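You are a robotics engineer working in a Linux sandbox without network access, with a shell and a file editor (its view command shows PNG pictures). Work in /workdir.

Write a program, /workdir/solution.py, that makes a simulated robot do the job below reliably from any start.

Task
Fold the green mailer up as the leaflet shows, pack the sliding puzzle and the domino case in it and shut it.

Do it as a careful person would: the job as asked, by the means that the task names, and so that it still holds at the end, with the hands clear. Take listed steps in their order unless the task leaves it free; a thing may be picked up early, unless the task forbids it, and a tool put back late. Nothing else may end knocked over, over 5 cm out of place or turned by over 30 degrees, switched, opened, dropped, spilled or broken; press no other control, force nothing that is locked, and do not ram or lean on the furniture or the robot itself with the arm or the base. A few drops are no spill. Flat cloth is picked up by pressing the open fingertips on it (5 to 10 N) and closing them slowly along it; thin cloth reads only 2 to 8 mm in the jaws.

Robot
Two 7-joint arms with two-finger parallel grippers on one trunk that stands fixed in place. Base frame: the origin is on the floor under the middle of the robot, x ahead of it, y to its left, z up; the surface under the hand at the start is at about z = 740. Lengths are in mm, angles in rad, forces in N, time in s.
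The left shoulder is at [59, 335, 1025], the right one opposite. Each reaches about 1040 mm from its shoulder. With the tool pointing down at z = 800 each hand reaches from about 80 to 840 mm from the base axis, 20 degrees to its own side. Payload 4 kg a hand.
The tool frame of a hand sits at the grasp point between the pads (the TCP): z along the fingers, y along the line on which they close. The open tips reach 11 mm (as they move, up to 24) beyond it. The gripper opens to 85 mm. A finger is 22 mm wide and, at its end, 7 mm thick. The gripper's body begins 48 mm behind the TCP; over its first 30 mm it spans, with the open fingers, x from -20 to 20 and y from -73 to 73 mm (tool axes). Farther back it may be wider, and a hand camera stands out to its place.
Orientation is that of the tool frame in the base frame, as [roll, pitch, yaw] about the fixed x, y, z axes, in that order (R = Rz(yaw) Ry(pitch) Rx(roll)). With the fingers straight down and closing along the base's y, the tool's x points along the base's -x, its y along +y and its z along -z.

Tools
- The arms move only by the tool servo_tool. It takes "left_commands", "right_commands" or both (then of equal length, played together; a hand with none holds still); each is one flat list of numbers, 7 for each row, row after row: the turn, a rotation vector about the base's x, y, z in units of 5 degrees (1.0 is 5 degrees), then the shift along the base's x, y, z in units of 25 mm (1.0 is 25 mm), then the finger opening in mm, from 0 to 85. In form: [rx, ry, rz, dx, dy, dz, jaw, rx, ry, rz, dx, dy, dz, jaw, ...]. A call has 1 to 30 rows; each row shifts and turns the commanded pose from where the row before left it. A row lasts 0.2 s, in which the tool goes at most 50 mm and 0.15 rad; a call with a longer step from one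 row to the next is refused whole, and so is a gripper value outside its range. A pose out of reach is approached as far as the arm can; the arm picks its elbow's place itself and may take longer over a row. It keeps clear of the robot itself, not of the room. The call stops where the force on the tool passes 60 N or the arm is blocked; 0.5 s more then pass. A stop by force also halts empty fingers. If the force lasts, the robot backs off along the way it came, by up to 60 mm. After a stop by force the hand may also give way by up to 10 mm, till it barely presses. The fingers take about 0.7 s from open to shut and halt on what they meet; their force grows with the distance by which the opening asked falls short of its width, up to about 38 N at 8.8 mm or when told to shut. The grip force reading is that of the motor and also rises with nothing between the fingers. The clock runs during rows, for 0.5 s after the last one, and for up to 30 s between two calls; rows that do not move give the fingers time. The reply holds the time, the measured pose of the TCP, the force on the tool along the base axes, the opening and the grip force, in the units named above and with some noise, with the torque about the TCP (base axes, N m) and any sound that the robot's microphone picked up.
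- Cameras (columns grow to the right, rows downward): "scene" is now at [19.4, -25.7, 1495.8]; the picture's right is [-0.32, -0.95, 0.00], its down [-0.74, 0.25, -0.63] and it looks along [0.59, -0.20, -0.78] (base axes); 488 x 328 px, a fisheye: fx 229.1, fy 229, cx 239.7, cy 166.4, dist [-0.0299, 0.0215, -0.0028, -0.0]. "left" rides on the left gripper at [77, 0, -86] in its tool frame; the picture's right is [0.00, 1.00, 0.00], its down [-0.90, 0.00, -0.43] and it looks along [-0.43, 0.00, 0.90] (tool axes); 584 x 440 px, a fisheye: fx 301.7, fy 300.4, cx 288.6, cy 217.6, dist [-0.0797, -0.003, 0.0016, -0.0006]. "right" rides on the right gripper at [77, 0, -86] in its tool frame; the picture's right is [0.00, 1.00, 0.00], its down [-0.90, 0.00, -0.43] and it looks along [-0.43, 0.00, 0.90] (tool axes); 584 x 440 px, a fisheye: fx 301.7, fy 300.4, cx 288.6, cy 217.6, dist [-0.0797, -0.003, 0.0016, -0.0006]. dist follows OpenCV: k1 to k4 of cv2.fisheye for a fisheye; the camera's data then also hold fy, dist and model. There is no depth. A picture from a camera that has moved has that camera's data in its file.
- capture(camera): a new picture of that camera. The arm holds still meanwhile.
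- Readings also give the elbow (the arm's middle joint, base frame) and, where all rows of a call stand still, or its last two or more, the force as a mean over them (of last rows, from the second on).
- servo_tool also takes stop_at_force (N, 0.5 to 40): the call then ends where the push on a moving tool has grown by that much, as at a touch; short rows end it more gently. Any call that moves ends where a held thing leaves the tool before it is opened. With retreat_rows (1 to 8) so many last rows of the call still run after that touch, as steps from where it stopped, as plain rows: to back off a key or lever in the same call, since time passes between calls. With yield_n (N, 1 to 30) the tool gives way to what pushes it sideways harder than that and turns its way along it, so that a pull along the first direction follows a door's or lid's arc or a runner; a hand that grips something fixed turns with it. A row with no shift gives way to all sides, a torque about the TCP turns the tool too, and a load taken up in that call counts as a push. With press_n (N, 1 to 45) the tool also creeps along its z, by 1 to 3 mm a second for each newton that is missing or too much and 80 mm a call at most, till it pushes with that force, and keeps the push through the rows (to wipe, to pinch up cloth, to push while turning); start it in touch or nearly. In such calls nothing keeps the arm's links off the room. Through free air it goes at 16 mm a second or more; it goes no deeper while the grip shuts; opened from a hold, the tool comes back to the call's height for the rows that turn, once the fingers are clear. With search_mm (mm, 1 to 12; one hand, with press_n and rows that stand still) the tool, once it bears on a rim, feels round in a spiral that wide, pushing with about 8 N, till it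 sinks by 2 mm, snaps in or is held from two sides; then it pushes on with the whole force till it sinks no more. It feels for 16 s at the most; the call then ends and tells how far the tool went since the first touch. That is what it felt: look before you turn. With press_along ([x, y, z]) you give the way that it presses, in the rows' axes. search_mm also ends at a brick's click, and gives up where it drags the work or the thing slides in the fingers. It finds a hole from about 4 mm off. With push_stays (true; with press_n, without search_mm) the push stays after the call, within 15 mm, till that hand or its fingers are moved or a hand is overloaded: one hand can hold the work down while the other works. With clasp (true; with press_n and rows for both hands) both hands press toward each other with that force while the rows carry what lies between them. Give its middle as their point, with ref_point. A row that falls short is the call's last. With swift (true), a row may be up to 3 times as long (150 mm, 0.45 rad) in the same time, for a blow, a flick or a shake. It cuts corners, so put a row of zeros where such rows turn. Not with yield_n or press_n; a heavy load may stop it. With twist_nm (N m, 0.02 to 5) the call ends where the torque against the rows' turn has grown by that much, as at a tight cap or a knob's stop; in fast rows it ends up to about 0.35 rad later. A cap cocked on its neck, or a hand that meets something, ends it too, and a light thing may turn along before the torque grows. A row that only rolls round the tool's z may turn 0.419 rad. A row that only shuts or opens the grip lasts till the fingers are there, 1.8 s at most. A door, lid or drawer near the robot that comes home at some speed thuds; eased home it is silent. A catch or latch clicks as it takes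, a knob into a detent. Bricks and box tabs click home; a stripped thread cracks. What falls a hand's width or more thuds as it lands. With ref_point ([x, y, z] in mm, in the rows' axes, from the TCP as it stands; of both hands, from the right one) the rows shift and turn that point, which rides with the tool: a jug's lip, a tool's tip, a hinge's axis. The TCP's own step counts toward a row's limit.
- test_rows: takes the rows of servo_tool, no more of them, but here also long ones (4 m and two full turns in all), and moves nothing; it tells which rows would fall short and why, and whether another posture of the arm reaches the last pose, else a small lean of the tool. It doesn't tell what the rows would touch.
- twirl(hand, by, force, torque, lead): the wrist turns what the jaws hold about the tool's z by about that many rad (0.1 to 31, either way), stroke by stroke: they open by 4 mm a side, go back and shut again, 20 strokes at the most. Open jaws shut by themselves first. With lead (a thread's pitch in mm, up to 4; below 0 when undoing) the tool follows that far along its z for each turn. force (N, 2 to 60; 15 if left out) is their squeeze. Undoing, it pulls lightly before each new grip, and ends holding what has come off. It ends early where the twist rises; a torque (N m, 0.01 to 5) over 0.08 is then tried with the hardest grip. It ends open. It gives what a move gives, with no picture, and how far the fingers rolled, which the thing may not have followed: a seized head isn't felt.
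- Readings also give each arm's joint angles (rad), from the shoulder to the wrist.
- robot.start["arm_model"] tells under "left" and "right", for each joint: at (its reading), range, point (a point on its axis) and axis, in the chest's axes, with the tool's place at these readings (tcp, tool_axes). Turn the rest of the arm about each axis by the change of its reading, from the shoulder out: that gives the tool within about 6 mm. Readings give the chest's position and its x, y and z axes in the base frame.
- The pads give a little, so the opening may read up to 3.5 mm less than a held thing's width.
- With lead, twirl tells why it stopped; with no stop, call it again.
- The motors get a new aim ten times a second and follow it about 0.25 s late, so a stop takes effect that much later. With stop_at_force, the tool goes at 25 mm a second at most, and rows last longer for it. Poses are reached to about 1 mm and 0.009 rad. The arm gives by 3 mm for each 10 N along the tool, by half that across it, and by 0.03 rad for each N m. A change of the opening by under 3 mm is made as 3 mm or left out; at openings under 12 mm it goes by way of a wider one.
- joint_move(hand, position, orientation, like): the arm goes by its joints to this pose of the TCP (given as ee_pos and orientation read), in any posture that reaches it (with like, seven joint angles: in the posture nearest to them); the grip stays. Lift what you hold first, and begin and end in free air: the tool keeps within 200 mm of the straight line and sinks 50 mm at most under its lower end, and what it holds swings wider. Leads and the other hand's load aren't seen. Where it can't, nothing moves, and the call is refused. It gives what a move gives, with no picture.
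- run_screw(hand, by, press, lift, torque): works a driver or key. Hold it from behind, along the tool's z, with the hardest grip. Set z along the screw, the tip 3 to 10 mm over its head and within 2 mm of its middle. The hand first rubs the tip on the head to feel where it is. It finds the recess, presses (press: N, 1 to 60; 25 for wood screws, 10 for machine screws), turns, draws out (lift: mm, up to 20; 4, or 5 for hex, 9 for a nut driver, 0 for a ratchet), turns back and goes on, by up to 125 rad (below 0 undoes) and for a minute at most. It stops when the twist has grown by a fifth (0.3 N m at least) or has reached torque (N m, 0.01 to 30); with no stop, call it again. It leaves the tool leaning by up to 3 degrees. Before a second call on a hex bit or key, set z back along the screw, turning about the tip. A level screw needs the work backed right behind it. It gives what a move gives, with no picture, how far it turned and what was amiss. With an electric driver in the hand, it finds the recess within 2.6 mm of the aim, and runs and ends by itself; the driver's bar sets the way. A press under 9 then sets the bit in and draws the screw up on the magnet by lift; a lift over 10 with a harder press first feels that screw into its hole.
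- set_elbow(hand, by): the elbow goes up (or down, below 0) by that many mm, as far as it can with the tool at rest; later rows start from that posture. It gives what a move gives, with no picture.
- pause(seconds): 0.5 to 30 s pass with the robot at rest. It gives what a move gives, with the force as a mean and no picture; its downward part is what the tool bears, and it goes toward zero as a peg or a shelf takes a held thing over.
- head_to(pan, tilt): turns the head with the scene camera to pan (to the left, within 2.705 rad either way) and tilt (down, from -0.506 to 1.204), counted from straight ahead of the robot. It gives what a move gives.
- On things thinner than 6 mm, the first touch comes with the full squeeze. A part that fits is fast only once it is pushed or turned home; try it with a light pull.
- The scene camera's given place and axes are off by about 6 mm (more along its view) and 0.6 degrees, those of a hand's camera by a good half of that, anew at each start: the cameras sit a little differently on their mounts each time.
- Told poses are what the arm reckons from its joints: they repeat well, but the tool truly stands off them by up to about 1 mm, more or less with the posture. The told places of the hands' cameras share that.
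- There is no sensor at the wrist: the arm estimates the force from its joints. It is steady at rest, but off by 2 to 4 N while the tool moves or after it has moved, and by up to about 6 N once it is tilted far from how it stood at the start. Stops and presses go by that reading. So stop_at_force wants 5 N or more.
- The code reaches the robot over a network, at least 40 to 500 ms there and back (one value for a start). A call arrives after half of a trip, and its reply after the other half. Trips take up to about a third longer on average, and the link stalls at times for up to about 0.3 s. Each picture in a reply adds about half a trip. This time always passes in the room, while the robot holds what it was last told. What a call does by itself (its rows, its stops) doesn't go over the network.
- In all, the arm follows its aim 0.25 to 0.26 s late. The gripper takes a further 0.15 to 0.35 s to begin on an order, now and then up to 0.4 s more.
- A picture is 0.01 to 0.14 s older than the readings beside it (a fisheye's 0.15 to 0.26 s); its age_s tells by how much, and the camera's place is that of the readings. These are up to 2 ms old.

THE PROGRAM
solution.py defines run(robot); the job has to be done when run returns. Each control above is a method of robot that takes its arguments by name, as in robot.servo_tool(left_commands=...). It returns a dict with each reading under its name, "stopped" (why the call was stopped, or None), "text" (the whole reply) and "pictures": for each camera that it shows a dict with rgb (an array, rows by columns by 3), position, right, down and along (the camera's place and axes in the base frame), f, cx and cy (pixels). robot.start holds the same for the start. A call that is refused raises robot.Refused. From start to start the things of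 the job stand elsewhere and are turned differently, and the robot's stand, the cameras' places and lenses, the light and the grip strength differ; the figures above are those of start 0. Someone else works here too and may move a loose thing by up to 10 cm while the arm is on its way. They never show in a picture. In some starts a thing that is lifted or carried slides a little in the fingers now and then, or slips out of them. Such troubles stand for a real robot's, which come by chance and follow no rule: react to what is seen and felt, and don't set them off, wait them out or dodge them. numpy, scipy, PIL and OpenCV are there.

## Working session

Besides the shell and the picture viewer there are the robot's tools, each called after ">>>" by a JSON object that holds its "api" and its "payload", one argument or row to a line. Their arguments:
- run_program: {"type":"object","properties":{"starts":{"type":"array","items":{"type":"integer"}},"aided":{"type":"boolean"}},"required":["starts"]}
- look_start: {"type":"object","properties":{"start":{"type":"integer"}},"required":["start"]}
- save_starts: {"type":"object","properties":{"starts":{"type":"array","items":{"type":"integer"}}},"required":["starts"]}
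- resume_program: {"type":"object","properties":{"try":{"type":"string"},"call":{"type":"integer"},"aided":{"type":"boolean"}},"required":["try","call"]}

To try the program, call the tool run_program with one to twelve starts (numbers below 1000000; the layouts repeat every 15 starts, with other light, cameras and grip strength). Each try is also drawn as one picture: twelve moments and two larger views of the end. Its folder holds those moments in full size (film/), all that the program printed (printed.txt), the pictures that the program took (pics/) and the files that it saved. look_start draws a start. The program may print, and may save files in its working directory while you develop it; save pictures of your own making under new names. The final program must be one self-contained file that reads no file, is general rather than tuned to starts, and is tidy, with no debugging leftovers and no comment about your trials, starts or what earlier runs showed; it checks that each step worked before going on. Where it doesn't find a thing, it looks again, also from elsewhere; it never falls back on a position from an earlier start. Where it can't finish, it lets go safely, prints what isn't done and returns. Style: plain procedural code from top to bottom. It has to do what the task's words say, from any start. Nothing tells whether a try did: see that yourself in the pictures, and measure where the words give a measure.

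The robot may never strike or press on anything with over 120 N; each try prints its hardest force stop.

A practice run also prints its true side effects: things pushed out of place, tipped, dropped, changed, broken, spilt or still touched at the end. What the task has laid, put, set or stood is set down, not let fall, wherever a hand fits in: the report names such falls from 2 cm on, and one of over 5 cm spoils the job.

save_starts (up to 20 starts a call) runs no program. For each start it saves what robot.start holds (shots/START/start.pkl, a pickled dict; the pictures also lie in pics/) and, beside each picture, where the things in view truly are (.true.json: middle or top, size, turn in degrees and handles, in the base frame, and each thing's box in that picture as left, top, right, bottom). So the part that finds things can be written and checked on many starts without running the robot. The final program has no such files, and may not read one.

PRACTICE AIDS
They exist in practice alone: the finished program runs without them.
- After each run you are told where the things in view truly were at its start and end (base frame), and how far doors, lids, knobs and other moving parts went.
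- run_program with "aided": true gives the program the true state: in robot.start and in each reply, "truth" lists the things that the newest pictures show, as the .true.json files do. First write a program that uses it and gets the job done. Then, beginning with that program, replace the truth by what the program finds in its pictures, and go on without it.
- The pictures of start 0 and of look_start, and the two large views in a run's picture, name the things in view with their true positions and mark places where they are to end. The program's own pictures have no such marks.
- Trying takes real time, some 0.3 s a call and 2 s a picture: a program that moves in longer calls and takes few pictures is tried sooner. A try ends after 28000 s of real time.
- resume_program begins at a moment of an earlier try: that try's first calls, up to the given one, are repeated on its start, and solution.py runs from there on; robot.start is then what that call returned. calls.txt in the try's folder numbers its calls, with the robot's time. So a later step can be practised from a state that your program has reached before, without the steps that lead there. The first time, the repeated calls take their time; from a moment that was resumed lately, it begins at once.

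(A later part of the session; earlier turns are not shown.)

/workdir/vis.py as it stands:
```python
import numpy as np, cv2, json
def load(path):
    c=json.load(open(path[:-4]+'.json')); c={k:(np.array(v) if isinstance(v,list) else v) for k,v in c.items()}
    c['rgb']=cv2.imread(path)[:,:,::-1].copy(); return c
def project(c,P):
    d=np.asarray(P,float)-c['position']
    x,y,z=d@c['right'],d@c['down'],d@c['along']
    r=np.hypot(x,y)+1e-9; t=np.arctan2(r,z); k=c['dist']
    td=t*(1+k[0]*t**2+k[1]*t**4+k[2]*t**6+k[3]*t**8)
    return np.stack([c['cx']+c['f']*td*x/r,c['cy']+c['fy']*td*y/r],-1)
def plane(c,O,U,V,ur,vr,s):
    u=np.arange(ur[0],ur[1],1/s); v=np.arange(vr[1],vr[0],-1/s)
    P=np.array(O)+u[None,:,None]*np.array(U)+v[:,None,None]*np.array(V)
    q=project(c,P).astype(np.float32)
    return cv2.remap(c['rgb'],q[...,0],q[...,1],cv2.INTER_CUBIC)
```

View /workdir/v/a.png

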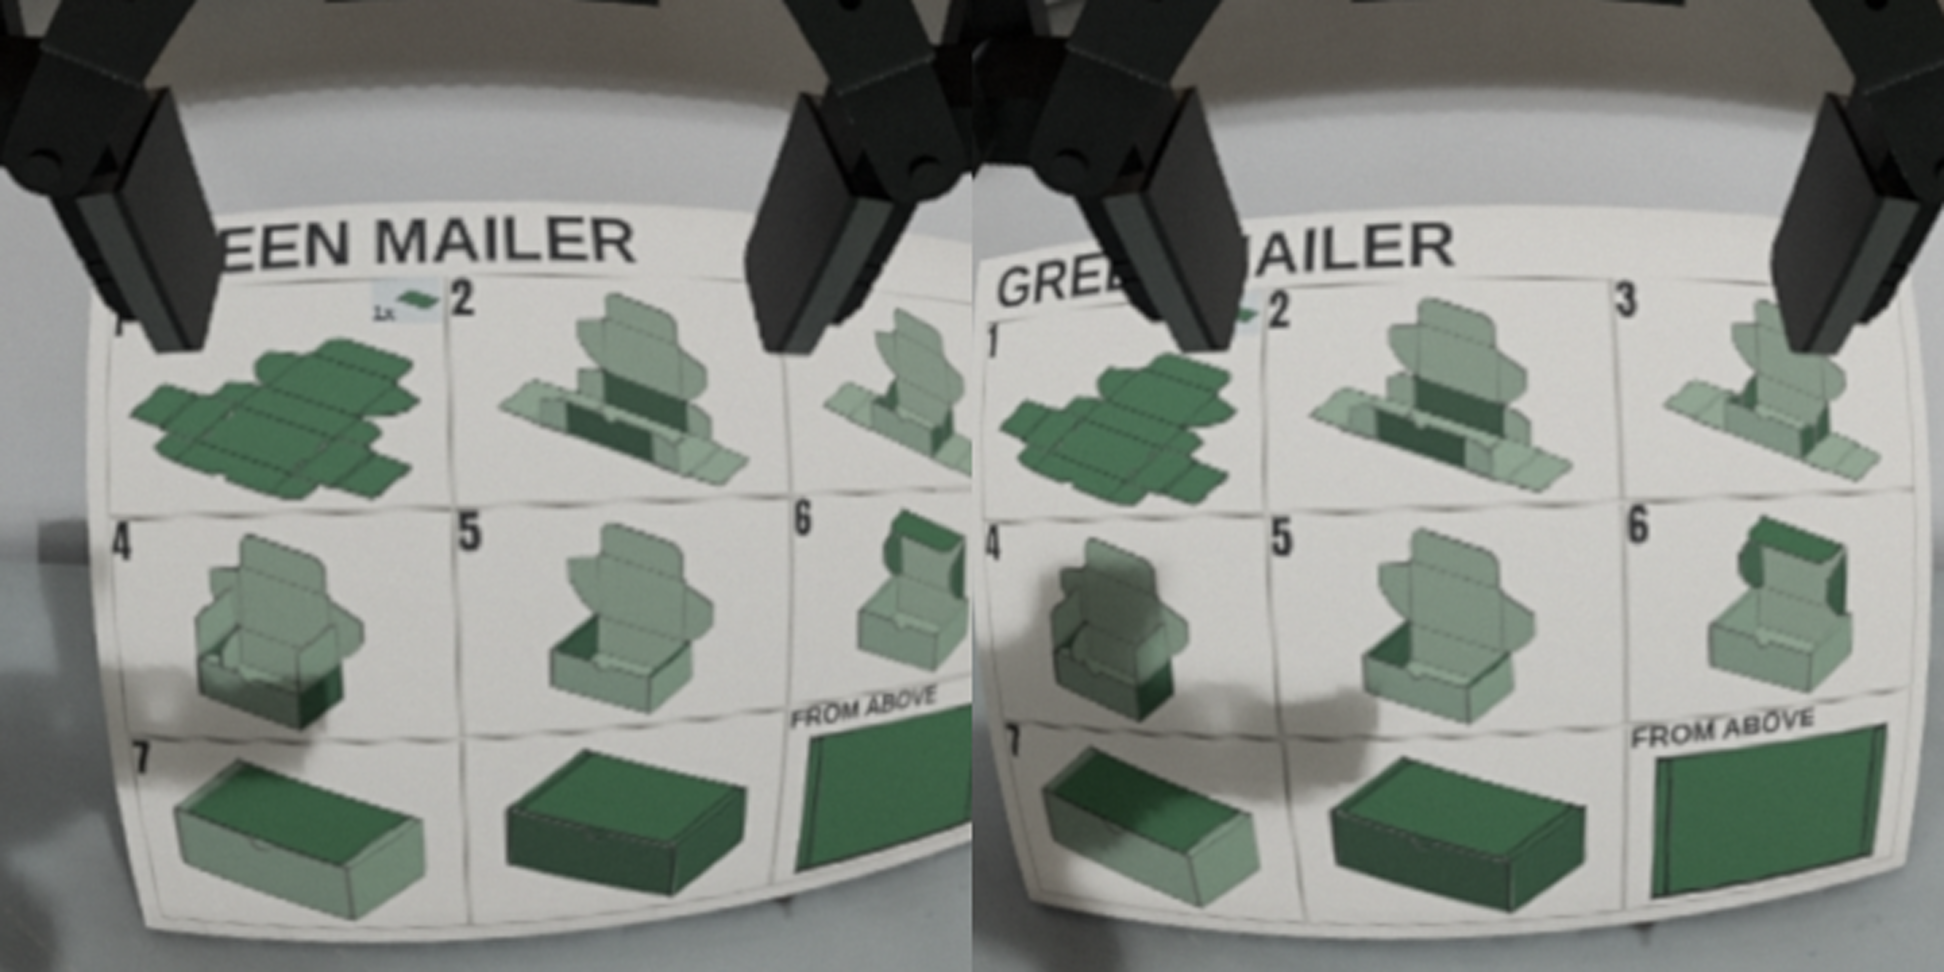

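View /workdir/v/b.png

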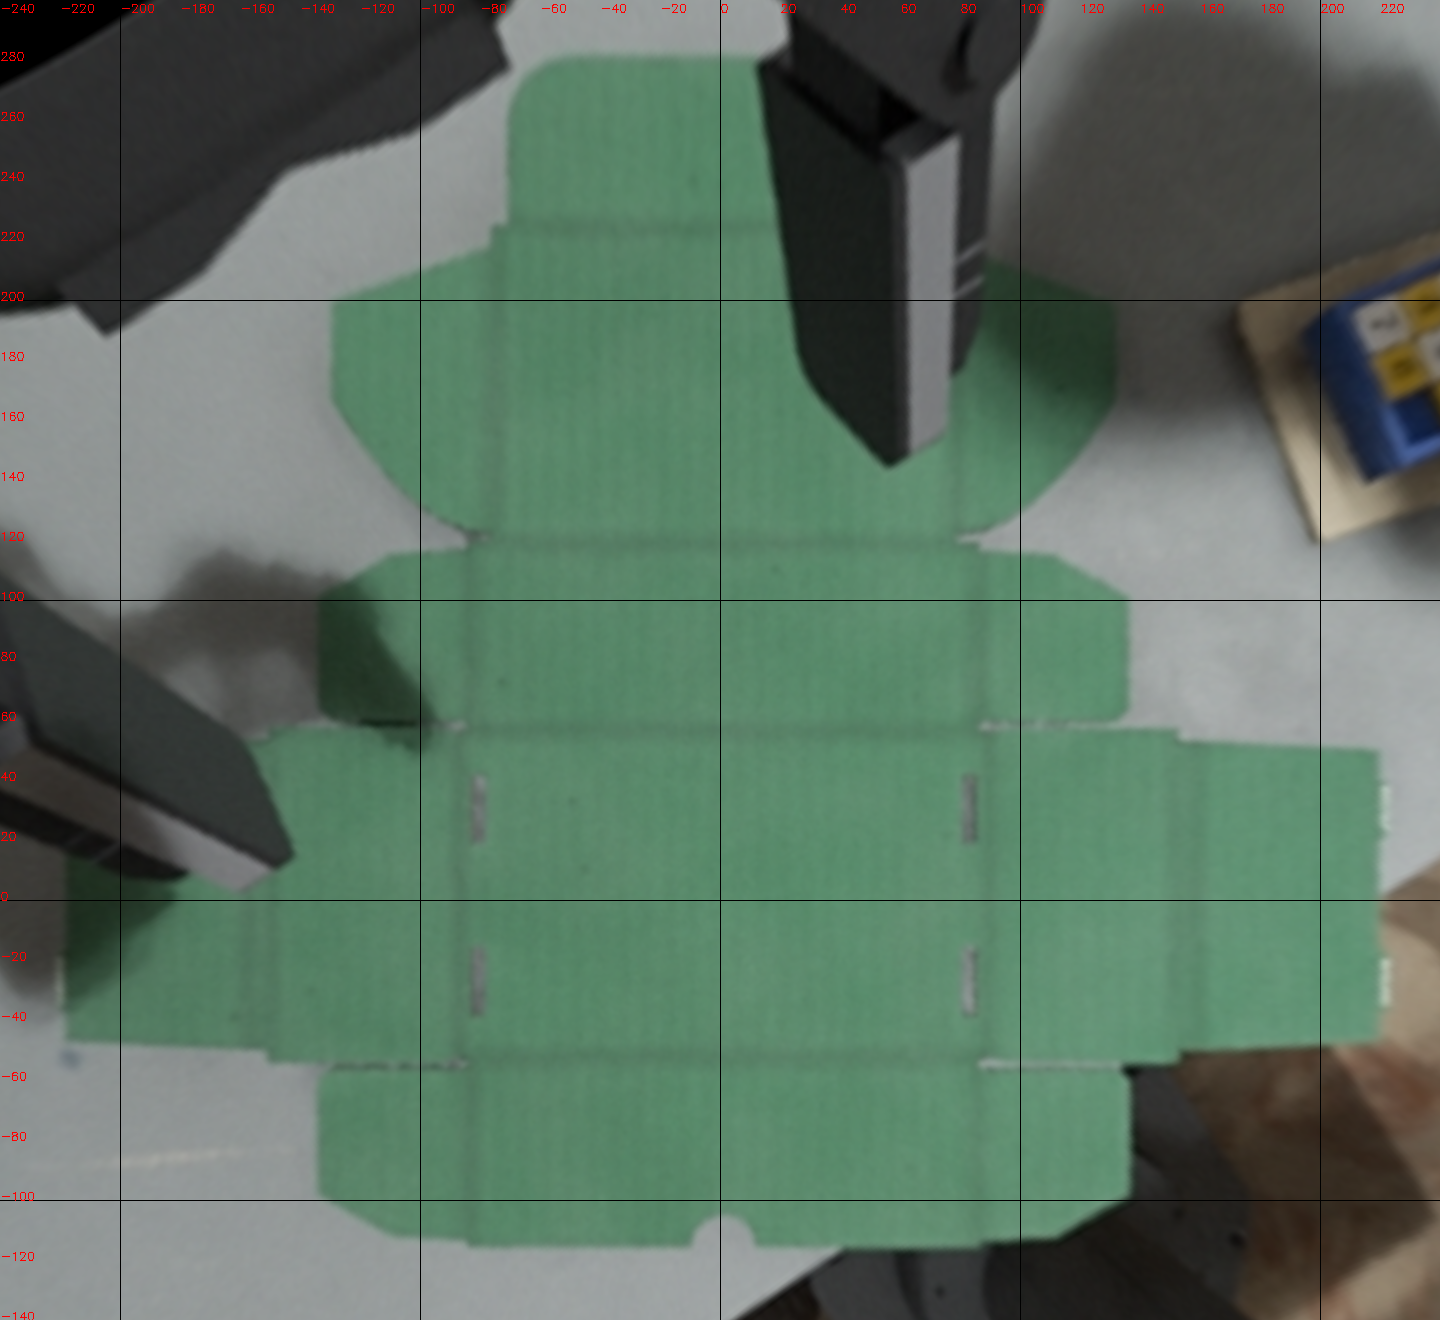

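```bash
cd /workdir
cat > kin.py <<'E'
import numpy as np, pickle
from scipy.spatial.transform import Rotation as Rot
AM=pickle.load(open('/workdir/shots/0/start.pkl','rb'))['arm_model']
def rotv(a,t):
    K=np.array([[0,-a[2],a[1]],[a[2],0,-a[0]],[-a[1],a[0],0]]); return np.eye(3)+np.sin(t)*K+(1-np.cos(t))*K@K
def fk(h,q):
    m=AM[h]; R=np.eye(3); t=np.array([0,0,1025.]); P=[];A=[]
    for i in range(7):
        a=np.array(m['axis'][i]); a=a/np.linalg.norm(a); p=np.array(m['point'][i])
        P.append(R@p+t);A.append(R@a)
        Q=rotv(a,q[i]-m['at'][i]); t=t+R@(p-Q@p); R=R@Q
    return R@np.array(m['tcp'])+t, R@np.array(m['tool_axes']).T, np.array(P),np.array(A)
def ik(h,p,R,q0=None,it=60):
    q=np.array(AM[h]['at'] if q0 is None else q0,float); lo,hi=np.array(AM[h]['range']).T
    for _ in range(it):
        x,Q,P,A=fk(h,q)
        e=np.r_[(p-x)/300,Rot.from_matrix(R@Q.T).as_rotvec()]
        if np.abs(e).max()<1e-4: break
        J=np.vstack([np.cross(A,x-P).T/300,A.T])
        dq=J.T@np.linalg.solve(J@J.T+1e-3*np.eye(6),e)
        q=np.clip(q+dq*min(1,0.3/np.abs(dq).max()),lo,hi)
    return q,np.linalg.norm(p-x),np.degrees(np.linalg.norm(e[3:]))
if __name__=='__main__':
    np.set_printoptions(precision=2,suppress=True)
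    print(fk('left',[0.04, 0.639, -0.264, 1.693, 0.915, 0.346, 2.142])[:3])
E
python3 kin.py
cat > lib0.py <<'E'
import numpy as np, cv2
from scipy.spatial.transform import Rotation as Rot
np.set_printoptions(precision=1, suppress=True, linewidth=200)
DOWN=np.diag([-1.0,1.0,-1.0])
def Rx(a): return Rot.from_euler('x',a,degrees=True).as_matrix()
def Ry(a): return Rot.from_euler('y',a,degrees=True).as_matrix()
def Rz(a): return Rot.from_euler('z',a,degrees=True).as_matrix()
class S: pass
def init(robot):
    S.robot=robot; S.r=robot.start; S.log=open('log.txt','w')
    S.jaw={h:min(85,max(0,S.r.get(h+'_opening',85))) for h in ('left','right')}
def pose(h):
    return np.array(S.r[h+'_ee_pos'],float), Rot.from_euler('xyz',S.r[h+'_orientation']).as_matrix()
def show(tag='',hs=('left','right')):
    r=S.r
    print(tag,'t',r['t'],'stop',r['stopped'],*[f"| {h[0]} {r[h+'_ee_pos']} F {r[h+'_ft_force']} op {r[h+'_opening']}" for h in hs])
def call(name,**kw):
    r=getattr(S.robot,name)(**kw); S.log.write(f'== {name} {str(kw)[:200]}\n{r["text"]}\n'); S.log.flush()
    if 'left_ee_pos' in r: S.r=r
    return r
def move(h,p,R=None,jaw=None,step=45,**kw):
    p0,R0=pose(h)
    R=R0 if R is None else R
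    if jaw is not None: S.jaw[h]=jaw
    d=np.array(p,float)-p0; w=Rot.from_matrix(R@R0.T).as_rotvec()
    n=max(1,int(np.ceil(max(np.linalg.norm(d)/step,np.linalg.norm(w)/0.14))))
    row=list(np.degrees(w)/5/n)+list(d/25/n)+[S.jaw[h]]
    while n>0:
        k=min(n,30); n-=k
        call('servo_tool',**{h+'_commands':[float(x) for x in row*k]},**kw)
        if S.r['stopped']: break
    return S.r
def rel(h,d,n=1,**kw):
    return call('servo_tool',**{h+'_commands':[0,0,0,d[0]/25/n,d[1]/25/n,d[2]/25/n,S.jaw[h]]*n},**kw)
E
cat lib0.py > solution.py; cat >> solution.py <<'E'
def run(robot):
    init(robot)
    move('right',[550,-100,900],Rz(90)@DOWN); show()
    # left camera looks along -y
    move('left',[550,200,1000],Rz(90)@DOWN); 
    move('left',[550,200,1000],Rz(180)@DOWN)
    move('left',[550,200,1000],Rz(270)@DOWN); show()
    move('left',[550,100,1000],Rx(-80)@Rz(270)@DOWN); show()
    call('capture',camera='left')
    move('right',[550,-100,900],jaw=0); rel('right',[0,0,0],3)
    call('capture',camera='left')
    move('right',[550,-100,900],Rz(180)@DOWN)
    call('capture',camera='left')
    move('right',[550,-100,900],Rz(90)@DOWN)
    move('left',[550,300,1000],Rz(270)@DOWN)
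    move('right',[520,-120,790],Rz(90)@DOWN); show()
    move('right',[450,-120,790],Rz(90)@DOWN); show()
    rel('right',[0,0,-40],8,stop_at_force=6); show('touch',['right']); print(S.r['text'][:300])
    rel('right',[0,0,0],2); show('zero',['right'])
    rel('right',[0,0,-2],1); show('-2',['right'])
    rel('right',[0,0,0],2); show('zero',['right'])
    rel('right',[0,0,-2],1); show('-2',['right'])
    rel('right',[0,0,0],2); show('zero',['right'])
    rel('left',[0,0,5],2); show('other',['right'])
    for i in range(6):
        rel('right',[0,0,1],1); show('+1',['right'])
    rel('right',[0,0,30],1); show('+30',['right'])
E
```

```text
(array([699.68, 229.01, 899.89]), array([[-0.82,  0.  ,  0.57],
       [ 0.01,  1.  , -0.  ],
       [-0.57,  0.  , -0.82]]), array([[  60.  ,  330.  ,  896.6 ],
       [  60.2 ,  335.39, 1025.  ],
       [ 185.8 ,  336.7 , 1193.84],
       [ 309.61,  325.67, 1363.74],
       [ 450.88,  259.8 , 1225.2 ],
       [ 523.37,  229.28, 1154.26],
       [ 618.74,  229.1 , 1016.57]]))
```

>>> {"api": "run_program", "payload": {
  "starts": [6],
  "aided": true
}}

```text
start 6: the program ran to its end; ended at 47 s after 29 calls; force stops 0; side effects: none; picture: runs/004_start6/film.png
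truly, at the start (base frame, mm): green mailer middle [618.0, 194.0, 741.0], turned -84.0 degrees; sliding puzzle middle [571.0, -150.0, 754.0], turned -158.0 degrees; green mailer inside top [622.0, 195.0, 743.0], turned -84.0 degrees; domino case middle [604.0, -250.0, 754.0], turned -165.0 degrees; green mailer front wall middle [533.0, 186.0, 741.0], turned to 0.0 degrees (shut 90.0, open 0.0); green mailer left front ear middle [523.0, 294.0, 741.0], turned to -0.0 degrees (shut 90.0, open 0.0); green mailer right front ear middle [544.0, 77.0, 741.0], turned to -0.0 degrees (shut 90.0, open 0.0); order board middle [589.0, -202.0, 742.0], turned -162.0 degrees; green mailer left outer wall middle [606.0, 314.0, 741.0], turned to -0.0 degrees (shut 90.0, open 0.0); green mailer right outer wall middle [630.0, 75.0, 741.0], turned to -0.0 degrees (shut 90.0, open 0.0); green mailer left wall top middle [603.0, 348.0, 741.0], turned to 0.0 degrees (shut 90.0, open 0.0); green mailer right wall top middle [633.0, 40.0, 741.0], turned to 0.0 degrees (shut 90.0, open 0.0); green mailer left inner wall middle [600.0, 382.0, 741.0], turned to 0.0 degrees (shut 90.0, open 0.0); green mailer right inner wall middle [636.0, 6.0, 741.0], turned to 0.0 degrees (shut 90.0, open 0.0); green mailer back wall middle [704.0, 202.0, 741.0], turned to -0.0 degrees (shut 90.0, open 0.0); green mailer left back ear middle [692.0, 311.0, 741.0], turned to 0.0 degrees (shut 90.0, open 0.0)
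truly, at the end (base frame, mm): green mailer middle [618.0, 194.0, 741.0], turned -84.0 degrees; sliding puzzle middle [571.0, -150.0, 754.0], turned -158.0 degrees; green mailer inside top [622.0, 195.0, 743.0], turned -84.0 degrees; domino case middle [604.0, -250.0, 754.0], turned -165.0 degrees; order board middle [589.0, -202.0, 742.0], turned -162.0 degrees; green mailer right front ear middle [544.0, 77.0, 741.0], turned to -0.0 degrees (shut 90.0, open 0.0); green mailer right inner wall middle [636.0, 6.0, 741.0], turned to 0.0 degrees (shut 90.0, open 0.0); green mailer right wall top middle [633.0, 40.0, 741.0], turned to 0.0 degrees (shut 90.0, open 0.0); green mailer left front ear middle [523.0, 294.0, 741.0], turned to -0.0 degrees (shut 90.0, open 0.0); green mailer left outer wall middle [606.0, 314.0, 741.0], turned to -0.0 degrees (shut 90.0, open 0.0); green mailer right outer wall middle [630.0, 75.0, 741.0], turned to -0.0 degrees (shut 90.0, open 0.0); green mailer left inner wall middle [600.0, 382.0, 741.0], turned to 0.0 degrees (shut 90.0, open 0.0); green mailer front wall middle [533.0, 186.0, 741.0], turned to 0.0 degrees (shut 90.0, open 0.0); green mailer left back ear middle [692.0, 311.0, 741.0], turned to 0.0 degrees (shut 90.0, open 0.0); green mailer back wall middle [704.0, 202.0, 741.0], turned to -0.0 degrees (shut 90.0, open 0.0); green mailer right back ear middle [713.0, 94.0, 741.0], turned to 0.0 degrees (shut 90.0, open 0.0)
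truly, parts that move: green mailer front wall turns from 90 (shut) to 0 (open) degrees: 0 at the start, 0 to 0 on the way, 0 at the end; green mailer left front ear turns from 90 (shut) to 0 (open) degrees: -0 at the start, -0 to -0 on the way, -0 at the end; green mailer right front ear turns from 90 (shut) to 0 (open) degrees: -0 at the start, -0 to -0 on the way, -0 at the end; green mailer left outer wall turns from 90 (shut) to 0 (open) degrees: -0 at the start, -0 to -0 on the way, -0 at the end; green mailer right outer wall turns from 90 (shut) to 0 (open) degrees: -0 at the start, -0 to -0 on the way, -0 at the end; green mailer left wall top turns from 90 (shut) to 0 (open) degrees: 0 at the start, 0 to 0 on the way, 0 at the end; green mailer right wall top turns from 90 (shut) to 0 (open) degrees: 0 at the start, 0 to 0 on the way, 0 at the end; green mailer left inner wall turns from 90 (shut) to 0 (open) degrees: 0 at the start, 0 to 0 on the way, 0 at the end
 t 3.0 stop None | l [421.9, 183.0, 1069.2] F [-0.1, -0.7, 0.5] op 85.1 | r [529.1, -112.2, 930.9] F [0.1, 0.6, 0.8] op 85.1
 t 13.0 stop None | l [550.6, 200.7, 999.7] F [-0.2, -0.5, 0.1] op 85.1 | r [528.6, -112.1, 930.8] F [0.5, 0.2, 0.6] op 85.1
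 t 16.1 stop None | l [549.0, 99.6, 999.2] F [-0.4, -1.4, 1.8] op 85.1 | r [528.4, -112.0, 930.9] F [0.6, 0.0, 0.7] op 85.1
 t 27.6 stop None | l [550.7, 300.0, 1000.3] F [0.5, -0.6, -0.5] op 85.1 | r [528.8, -112.1, 911.4] F [0.5, 1.0, 0.4] op 0.0
 t 29.4 stop None | l [550.7, 300.0, 1000.3] F [0.2, -0.4, -1.1] op 85.1 | r [455.8, -121.2, 798.7] F [0.6, 0.7, 0.9] op 0.0
touch t 31.1 stop None | r [455.0, -122.1, 783.1] F [-0.1, 0.3, 0.8] op 0.0
t: 31.1
left_ee_pos: [550.7, 300.0, 1000.4]
left_orientation: [-3.138, 0.0, 1.571]
left_ft_force: [0.4, -0.4, -1.1]
left_wrist_torque: [0.09, -0.03, -0.05]
left_opening: 85.1
left_finger_force: 0.1
left_joint angles: [0.454, 0.517, 0.648, 1.405, -0.311, 1.326, -1.365]
left_elbow: [253.0, 243.0, 1389
zero t 32.4 stop None | r [455.0, -122.0, 783.2] F [-0.1, 0.4, 0.9] op 0.0
-2 t 33.6 stop None | r [455.4, -122.1, 781.0] F [-0.1, 0.4, 0.8] op 0.0
zero t 34.9 stop None | r [455.4, -122.0, 781.2] F [0.0, 0.4, 0.8] op 0.0
-2 t 36.0 stop None | r [455.3, -122.2, 779.1] F [-0.6, 0.5, 0.8] op 0.0
zero t 37.4 stop None | r [455.3, -122.1, 779.2] F [-0.5, 0.6, 0.8] op 0.0
other t 38.8 stop None | r [455.3, -122.1, 779.2] F [-0.6, 0.5, 0.8] op 0.0
+1 t 39.9 stop None | r [455.2, -122.0, 780.2] F [-0.4, 0.4, 0.8] op 0.0
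+1 t 41.0 stop None | r [455.0, -122.0, 781.1] F [-0.1, 0.7, 0.7] op 0.0
+1 t 42.3 stop None | r [455.3, -122.1, 782.2] F [-0.3, 0.5, 0.7] op 0.0
+1 t 43.4 stop None | r [455.2, -122.1, 783.5] F [-0.1, 0.7, 0.7] op 0.0
+1 t 44.5 stop None | r [455.1, -122.1, 784.3] F [-0.4, 0.7, 0.8] op 0.0
+1 t 45.7 stop None | r [455.3, -122.0, 785.6] F [-0.4, 0.7, 0.4] op 0.0
+30 t 46.9 stop None | r [455.2, -122.0, 815.9] F [0.7, 1.0, 0.6] op 0.0
```

```bash
cd /workdir && ls runs/004_start6 runs/004_start6/pics; grep -v -E "^(left|right)_(ft|wrist|open|finger|elbow|orient)|^chest|^head|^t:" runs/004_start6/log.txt | cut -c1-330 | head -60
```

```text
runs/004_start6:
calls.txt
film
film.png
log.txt
pics
printed.txt
solution.py

runs/004_start6/pics:
000_left.json
000_left.png
000_right.json
000_right.png
000_scene.json
000_scene.png
008_left.json
008_left.png
012_left.json
012_left.png
014_left.json
014_left.png
== servo_tool {'right_commands': [0.00030543058101118386, 0.000305555022409025, 1.499610990227484, 0.40233333333333327, 0.21600000000000005, -0.5650000000000001, 85.0, 0.00030543058101118386, 0.000305555022409025, 
left_ee_pos: [421.9, 183.0, 1069.2]
left_joint angles: [0.047, 0.223, -0.426, 1.552, 0.094, 1.386, 2.66]
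right_ee_pos: [529.1, -112.2, 930.9]
right_joint angles: [-0.093, 1.431, -2.039, 1.401, 1.496, 2.049, 3.061]
right hand out of reach, approached as far as the arm can: row 10 (row 10: joint 6, 7 at its end (1 is at the shoulder); short by 3.0 mm and 0.035 rad)
right joints allow a turn about the tool's z of: [6.283, 0.0]
== servo_tool {'left_commands': [-0.0004440395160066932, -0.0004447472808976247, 1.4984790800462193, 0.42700000000000005, 0.05666666666666667, -0.23066666666666683, 85.0, -0.0004440395160066932, -0.0004447472808976
left_ee_pos: [550.5, 199.0, 999.5]
left_joint angles: [0.206, 0.515, -0.089, 1.323, 0.044, 1.309, 1.274]
right_ee_pos: [528.6, -112.1, 930.8]
right_joint angles: [-0.091, 1.428, -2.033, 1.401, 1.494, 2.049, 3.06]
left joints allow a turn about the tool's z of: [2.443, -5.061]
== servo_tool {'left_commands': [0.0034492345784309132, -0.0034361649493736927, 1.4963719089294338, -0.0016666666666666668, 0.0033333333333333335, 0.0016666666666666668, 85.0, 0.0034492345784309132, -0.003436164949
left_ee_pos: [550.4, 200.5, 1000.0]
left_joint angles: [0.426, 0.513, 0.281, 1.335, -0.138, 1.316, -0.141]
right_ee_pos: [528.6, -112.1, 930.8]
right_joint angles: [-0.091, 1.428, -2.033, 1.401, 1.494, 2.049, 3.06]
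left joints allow a turn about the tool's z of: [4.014, -3.665]
== servo_tool {'left_commands': [-0.0004470241237577624, -0.0049449414807617486, 1.500957088276773, -0.0013333333333332576, -0.0016666666666666668, 0.0, 85.0, -0.0004470241237577624, -0.0049449414807617486, 1.50095
left_ee_pos: [550.6, 200.7, 999.7]
left_joint angles: [0.621, 0.552, 0.627, 1.346, -0.321, 1.349, -1.557]
right_ee_pos: [528.6, -112.1, 930.8]
right_joint angles: [-0.091, 1.428, -2.032, 1.401, 1.494, 2.049, 3.06]
left joints allow a turn about the tool's z of: [5.585, -2.094]
== servo_tool {'left_commands': [-1.6000055600219654, 0.002011824777559591, 0.00935375286230378, -0.002400000000000091, -0.40279999999999994, 0.001199999999999818, 85.0, -1.6000055600219654, 0.002011824777559591, 0
left_ee_pos: [549.0, 99.6, 999.2]
left_joint angles: [-0.063, 0.833, 0.143, 1.693, -1.403, 1.604, -0.6]
right_ee_pos: [528.4, -112.0, 930.9]
right_joint angles: [-0.091, 1.428, -2.032, 1.401, 1.494, 2.049, 3.06]
left joints allow a turn about the tool's z of: [3.665, -2.443]
== capture {'camera': 'left'}
taken
== servo_tool {'right_commands': [0.0, 0.0, 0.0, 0.8640000000000009, 0.48, -1.235999999999999, 0.0]}
left_ee_pos: [549.1, 99.6, 999.1]
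left_joint angles: [-0.063, 0.831, 0.143, 1.691, -1.401, 1.604, -0.602]
right_ee_pos: [532.9, -111.1, 922.7]
right_joint angles: [-0.087, 1.445, -2.032, 1.391, 1.515, 2.047, 3.065]
right hand out of reach, approached as far as the arm can: row 1 (row 1: joint 6, 7 at its end (1 is at the shoulder); short by 31.0 mm and 0.017 rad)
right joints allow a turn about the tool's z of: [6.283, 0.0]
== servo_tool {'right_commands': [0, 0, 0, 0.0, 0.0, 0.0, 0, 0, 0, 0, 0.0, 0.0, 0.0, 0, 0, 0, 0, 0.0, 0.0, 0.0, 0]}
left_ee_pos: [549.1, 99.6, 999.1]
left_mean force: [0.16, -1.88, 1.69]
left_joint angles: [-0.063, 0.831, 0.143, 1.691, -1.401, 1.604, -0.602]
right_ee_pos: [532.9, -111.1, 922.8]
right_mean force: [1.29, 0.45, 1.28]
right_joint angles: [-0.087, 1.445, -2.032, 1.391, 1.515, 2.047, 3.065]
right joints allow a turn about the tool's z of: [6.283, 0.0]
== capture {'camera': 'left'}
taken
== servo_tool {'right_commands': [0.005454375866517576, -0.002588800845318382, 1.5314353768917086, 0.048857142857142925, 0.0317142857142857, -0.06514285714285702, 0.0, 0.005454375866517576, -0.002588800845318382, 1
left_ee_pos: [549.1, 99.6, 999.1]
left_joint angles: [-0.063, 0.831, 0.143, 1.691, -1.401, 1.604, -0.602]
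right_ee_pos: [532.0, -111.6, 923.1]
right_joint angles: [-0.087, 1.445, -2.032, 1.395, 1.511, 2.047, 3.061]
right hand out of reach, approached as far as the arm can: row 1 (row 1: joint 6, 7 at its end (1 is at the shoulder); short by 3.0 mm and 0.122 rad)
right joints allow a turn about the tool's z of: [6.283, 0.0]
== capture {'camera': 'left'}
taken
== servo_tool {'right_commands': [0.008166410408696595, -0.022921710837301924, 1.146721747693675, 0.24, 0.1546666666666666, -0.30800000000000033, 0.0, 0.008166410408696595, -0.022921710837301924, 1.146721747693675,
```

```bash
cd /workdir && cat lib0.py > solution.py; cat >> solution.py <<'E'
def run(robot):
    init(robot)
    move('right',[550,-150,1000],Rz(-90)@DOWN)
    move('right',[550,-150,1000],Rz(-180)@DOWN)
    move('right',[550,-100,900],Rz(-270)@DOWN); show()
    move('left',[550,200,1000],Rz(90)@DOWN); 
    move('left',[550,200,1000],Rz(180)@DOWN)
    move('left',[550,200,1000],Rz(270)@DOWN)
    move('left',[550,50,960],Rx(-90)@Rz(270)@DOWN); show()
    call('capture',camera='left')
    move('right',[550,-100,900],jaw=0); rel('right',[0,0,0],3)
    call('capture',camera='left')
    move('right',[550,-100,900],Rz(180)@DOWN)
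    call('capture',camera='left')
    move('right',[550,-100,900],Rz(90)@DOWN)
    move('left',[550,300,1000],Rz(270)@DOWN)
    move('right',[600,-50,790],Rz(90)@DOWN); show()
    rel('right',[0,0,-40],8,stop_at_force=6); show('touch',['right']); print(S.r['text'][:300])
    rel('right',[0,0,0],2); show('zero',['right'])
    rel('right',[0,0,-2],1); show('-2',['right'])
    rel('right',[0,0,0],2); show('zero',['right'])
    rel('right',[0,0,-2],1); show('-2',['right'])
    rel('right',[0,0,0],2); show('zero',['right'])
    rel('left',[0,0,5],2); show('other',['right'])
    for i in range(8):
        rel('right',[0,0,1],1); show('+1',['right'])
    rel('right',[0,0,30],1); show('+30',['right'])
E
```

```text
(no output)
```

>>> {"api": "run_program", "payload": {
  "starts": [6],
  "aided": true
}}

```text
start 6: the program ran to its end; ended at 61 s after 32 calls; force stops 0; side effects: none; picture: runs/005_start6/film.png
truly, at the start (base frame, mm): green mailer middle [618.0, 194.0, 741.0], turned -84.0 degrees; sliding puzzle middle [571.0, -150.0, 754.0], turned -158.0 degrees; green mailer inside top [622.0, 195.0, 743.0], turned -84.0 degrees; domino case middle [604.0, -250.0, 754.0], turned -165.0 degrees; green mailer front wall middle [533.0, 186.0, 741.0], turned to 0.0 degrees (shut 90.0, open 0.0); green mailer left front ear middle [523.0, 294.0, 741.0], turned to -0.0 degrees (shut 90.0, open 0.0); green mailer right front ear middle [544.0, 77.0, 741.0], turned to -0.0 degrees (shut 90.0, open 0.0); order board middle [589.0, -202.0, 742.0], turned -162.0 degrees; green mailer left outer wall middle [606.0, 314.0, 741.0], turned to -0.0 degrees (shut 90.0, open 0.0); green mailer right outer wall middle [630.0, 75.0, 741.0], turned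 to -0.0 degrees (shut 90.0, open 0.0); green mailer left wall top middle [603.0, 348.0, 741.0], turned to 0.0 degrees (shut 90.0, open 0.0); green mailer right wall top middle [633.0, 40.0, 741.0], turned to 0.0 degrees (shut 90.0, open 0.0); green mailer left inner wall middle [600.0, 382.0, 741.0], turned to 0.0 degrees (shut 90.0, open 0.0); green mailer right inner wall middle [636.0, 6.0, 741.0], turned to 0.0 degrees (shut 90.0, open 0.0); green mailer back wall middle [704.0, 202.0, 741.0], turned to -0.0 degrees (shut 90.0, open 0.0); green mailer left back ear middle [692.0, 311.0, 741.0], turned to 0.0 degrees (shut 90.0, open 0.0)
truly, at the end (base frame, mm): green mailer middle [618.0, 194.0, 741.0], turned -84.0 degrees; sliding puzzle middle [571.0, -150.0, 754.0], turned -158.0 degrees; green mailer inside top [622.0, 195.0, 743.0], turned -84.0 degrees; domino case middle [604.0, -250.0, 754.0], turned -165.0 degrees; green mailer right inner wall middle [636.0, 6.0, 741.0], turned to 0.0 degrees (shut 90.0, open 0.0); green mailer right outer wall middle [630.0, 75.0, 741.0], turned to -0.0 degrees (shut 90.0, open 0.0); green mailer right front ear middle [544.0, 77.0, 741.0], turned to -0.0 degrees (shut 90.0, open 0.0); order board middle [589.0, -202.0, 742.0], turned -162.0 degrees; green mailer right back ear middle [713.0, 94.0, 741.0], turned to 0.0 degrees (shut 90.0, open 0.0); green mailer front wall middle [533.0, 186.0, 741.0], turned to 0.0 degrees (shut 90.0, open 0.0); green mailer right lid wing middle [798.0, 111.0, 741.0], turned to 0.0 degrees (shut 90.0, open 0.0); green mailer left front ear middle [523.0, 294.0, 741.0], turned to -0.0 degrees (shut 90.0, open 0.0); green mailer left outer wall middle [606.0, 314.0, 741.0],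 turned to -0.0 degrees (shut 90.0, open 0.0); green mailer back wall middle [704.0, 202.0, 741.0], turned to -0.0 degrees (shut 90.0, open 0.0); green mailer left inner wall middle [600.0, 382.0, 741.0], turned to 0.0 degrees (shut 90.0, open 0.0); green mailer left back ear middle [692.0, 311.0, 741.0], turned to 0.0 degrees (shut 90.0, open 0.0)
truly, parts that move: green mailer front wall turns from 90 (shut) to 0 (open) degrees: 0 at the start, 0 to 0 on the way, 0 at the end; green mailer left front ear turns from 90 (shut) to 0 (open) degrees: -0 at the start, -0 to -0 on the way, -0 at the end; green mailer right front ear turns from 90 (shut) to 0 (open) degrees: -0 at the start, -0 to -0 on the way, -0 at the end; green mailer left outer wall turns from 90 (shut) to 0 (open) degrees: -0 at the start, -0 to -0 on the way, -0 at the end; green mailer right outer wall turns from 90 (shut) to 0 (open) degrees: -0 at the start, -0 to -0 on the way, -0 at the end; green mailer left wall top turns from 90 (shut) to 0 (open) degrees: 0 at the start, 0 to 0 on the way, 0 at the end; green mailer right wall top turns from 90 (shut) to 0 (open) degrees: 0 at the start, 0 to 0 on the way, 0 at the end; green mailer left inner wall turns from 90 (shut) to 0 (open) degrees: 0 at the start, 0 to 0 on the way, 0 at the end
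 t 9.9 stop None | l [421.9, 183.0, 1069.0] F [-0.8, -0.4, 0.6] op 85.1 | r [550.4, -100.3, 899.3] F [0.5, 0.7, 0.6] op 85.1
 t 23.6 stop None | l [550.6, 49.8, 960.8] F [-0.6, -0.6, 2.1] op 85.1 | r [550.4, -100.4, 899.3] F [0.8, 0.2, 0.3] op 85.1
 t 40.9 stop None | l [550.3, 300.8, 1000.1] F [-0.6, -1.5, -1.5] op 85.1 | r [600.2, -50.0, 790.0] F [1.1, 0.8, 0.4] op 0.0
touch t 43.4 stop stopped in row 8 (right hand): the force on the tool changed by as much as was asked; the commanded pose now lies on the row's line, as far along as the tool got | r [599.3, -50.2, 763.9] F [0.4, 0.3, 1.5] op 0.0
t: 43.4
left_ee_pos: [550.4, 300.8, 1000.0]
left_orientation: [3.136, 0.0, 1.571]
left_ft_force: [-0.4, -1.1, -1.8]
left_wrist_torque: [0.16, -0.13, -0.07]
left_opening: 85.1
left_finger_force: 0.1
left_joint angles: [0.466, 0.513, 0.665, 1.417, -0.318, 1.316, -1.354]
left_elbow: [251.1, 242.0, 1390
zero t 44.8 stop None | r [599.6, -50.0, 763.9] F [0.8, 0.5, 0.9] op 0.0
-2 t 45.9 stop None | r [599.6, -50.0, 763.9] F [-0.3, 0.1, 3.8] op 0.0
zero t 47.2 stop None | r [599.6, -50.0, 763.9] F [-0.4, 0.0, 4.0] op 0.0
-2 t 48.3 stop None | r [599.6, -50.0, 763.9] F [-1.7, -0.7, 7.0] op 0.0
zero t 49.7 stop None | r [599.6, -50.0, 763.9] F [-1.5, -0.7, 7.2] op 0.0
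other t 51.0 stop None | r [599.6, -50.0, 763.9] F [-1.5, -0.7, 7.2] op 0.0
+1 t 52.1 stop None | r [599.6, -50.0, 763.9] F [-0.9, -0.4, 5.7] op 0.0
+1 t 53.2 stop None | r [599.6, -50.0, 763.9] F [-0.3, -0.1, 4.3] op 0.0
+1 t 54.3 stop None | r [599.6, -50.0, 763.9] F [0.2, 0.2, 3.2] op 0.0
+1 t 55.4 stop None | r [599.6, -50.1, 763.9] F [1.1, 0.6, 1.4] op 0.0
+1 t 56.6 stop None | r [599.3, -49.9, 764.8] F [0.9, 0.8, 0.4] op 0.0
+1 t 57.7 stop None | r [599.8, -50.0, 766.1] F [0.7, 1.0, 0.2] op 0.0
+1 t 58.8 stop None | r [599.6, -49.9, 767.2] F [0.7, 0.9, 0.2] op 0.0
+1 t 60.0 stop None | r [599.4, -49.8, 768.1] F [0.8, 0.8, 0.3] op 0.0
+30 t 61.0 stop None | r [600.1, -50.4, 798.0] F [0.1, 0.8, -0.6] op 0.0
```

```bash
cd /workdir && ls runs/005_start6/pics/*left.png && python3 -c "
import cv2, numpy as np,glob
from vis import *
fs=sorted(glob.glob('runs/005_start6/pics/*left.png'))[1:]
out=[]
for f in fs:
    c=load(f); s=3
    im=plane(c,[550.4,-100.4,899.3],[-1,0,0],[0,0,1],(-110,110),(-40,260),s)[:,:,::-1].copy()
    im=(255*(im/255.)**0.55).astype(np.uint8)
    for u in range(-100,110,20):
        cv2.line(im,((u+110)*s,0),((u+110)*s,900),(0,160,255),1); cv2.putText(im,str(u),((u+110)*s,12),0,0.4,(0,0,255))
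    for v in range(-40,260,20):
        cv2.line(im,(0,(260-v)*s),(660,(260-v)*s),(0,160,255),1); cv2.putText(im,str(v),(0,(260-v)*s),0,0.4,(0,0,255))
    out.append(im); print(c['position'])
cv2.imwrite('v/b.png',np.hstack(out))
"
```

```text
runs/005_start6/pics/000_left.png
runs/005_start6/pics/011_left.png
runs/005_start6/pics/015_left.png
runs/005_start6/pics/018_left.png
[551.2 135.6 884.3]
[551.2 135.7 884.4]
[551.2 135.7 884.4]
```

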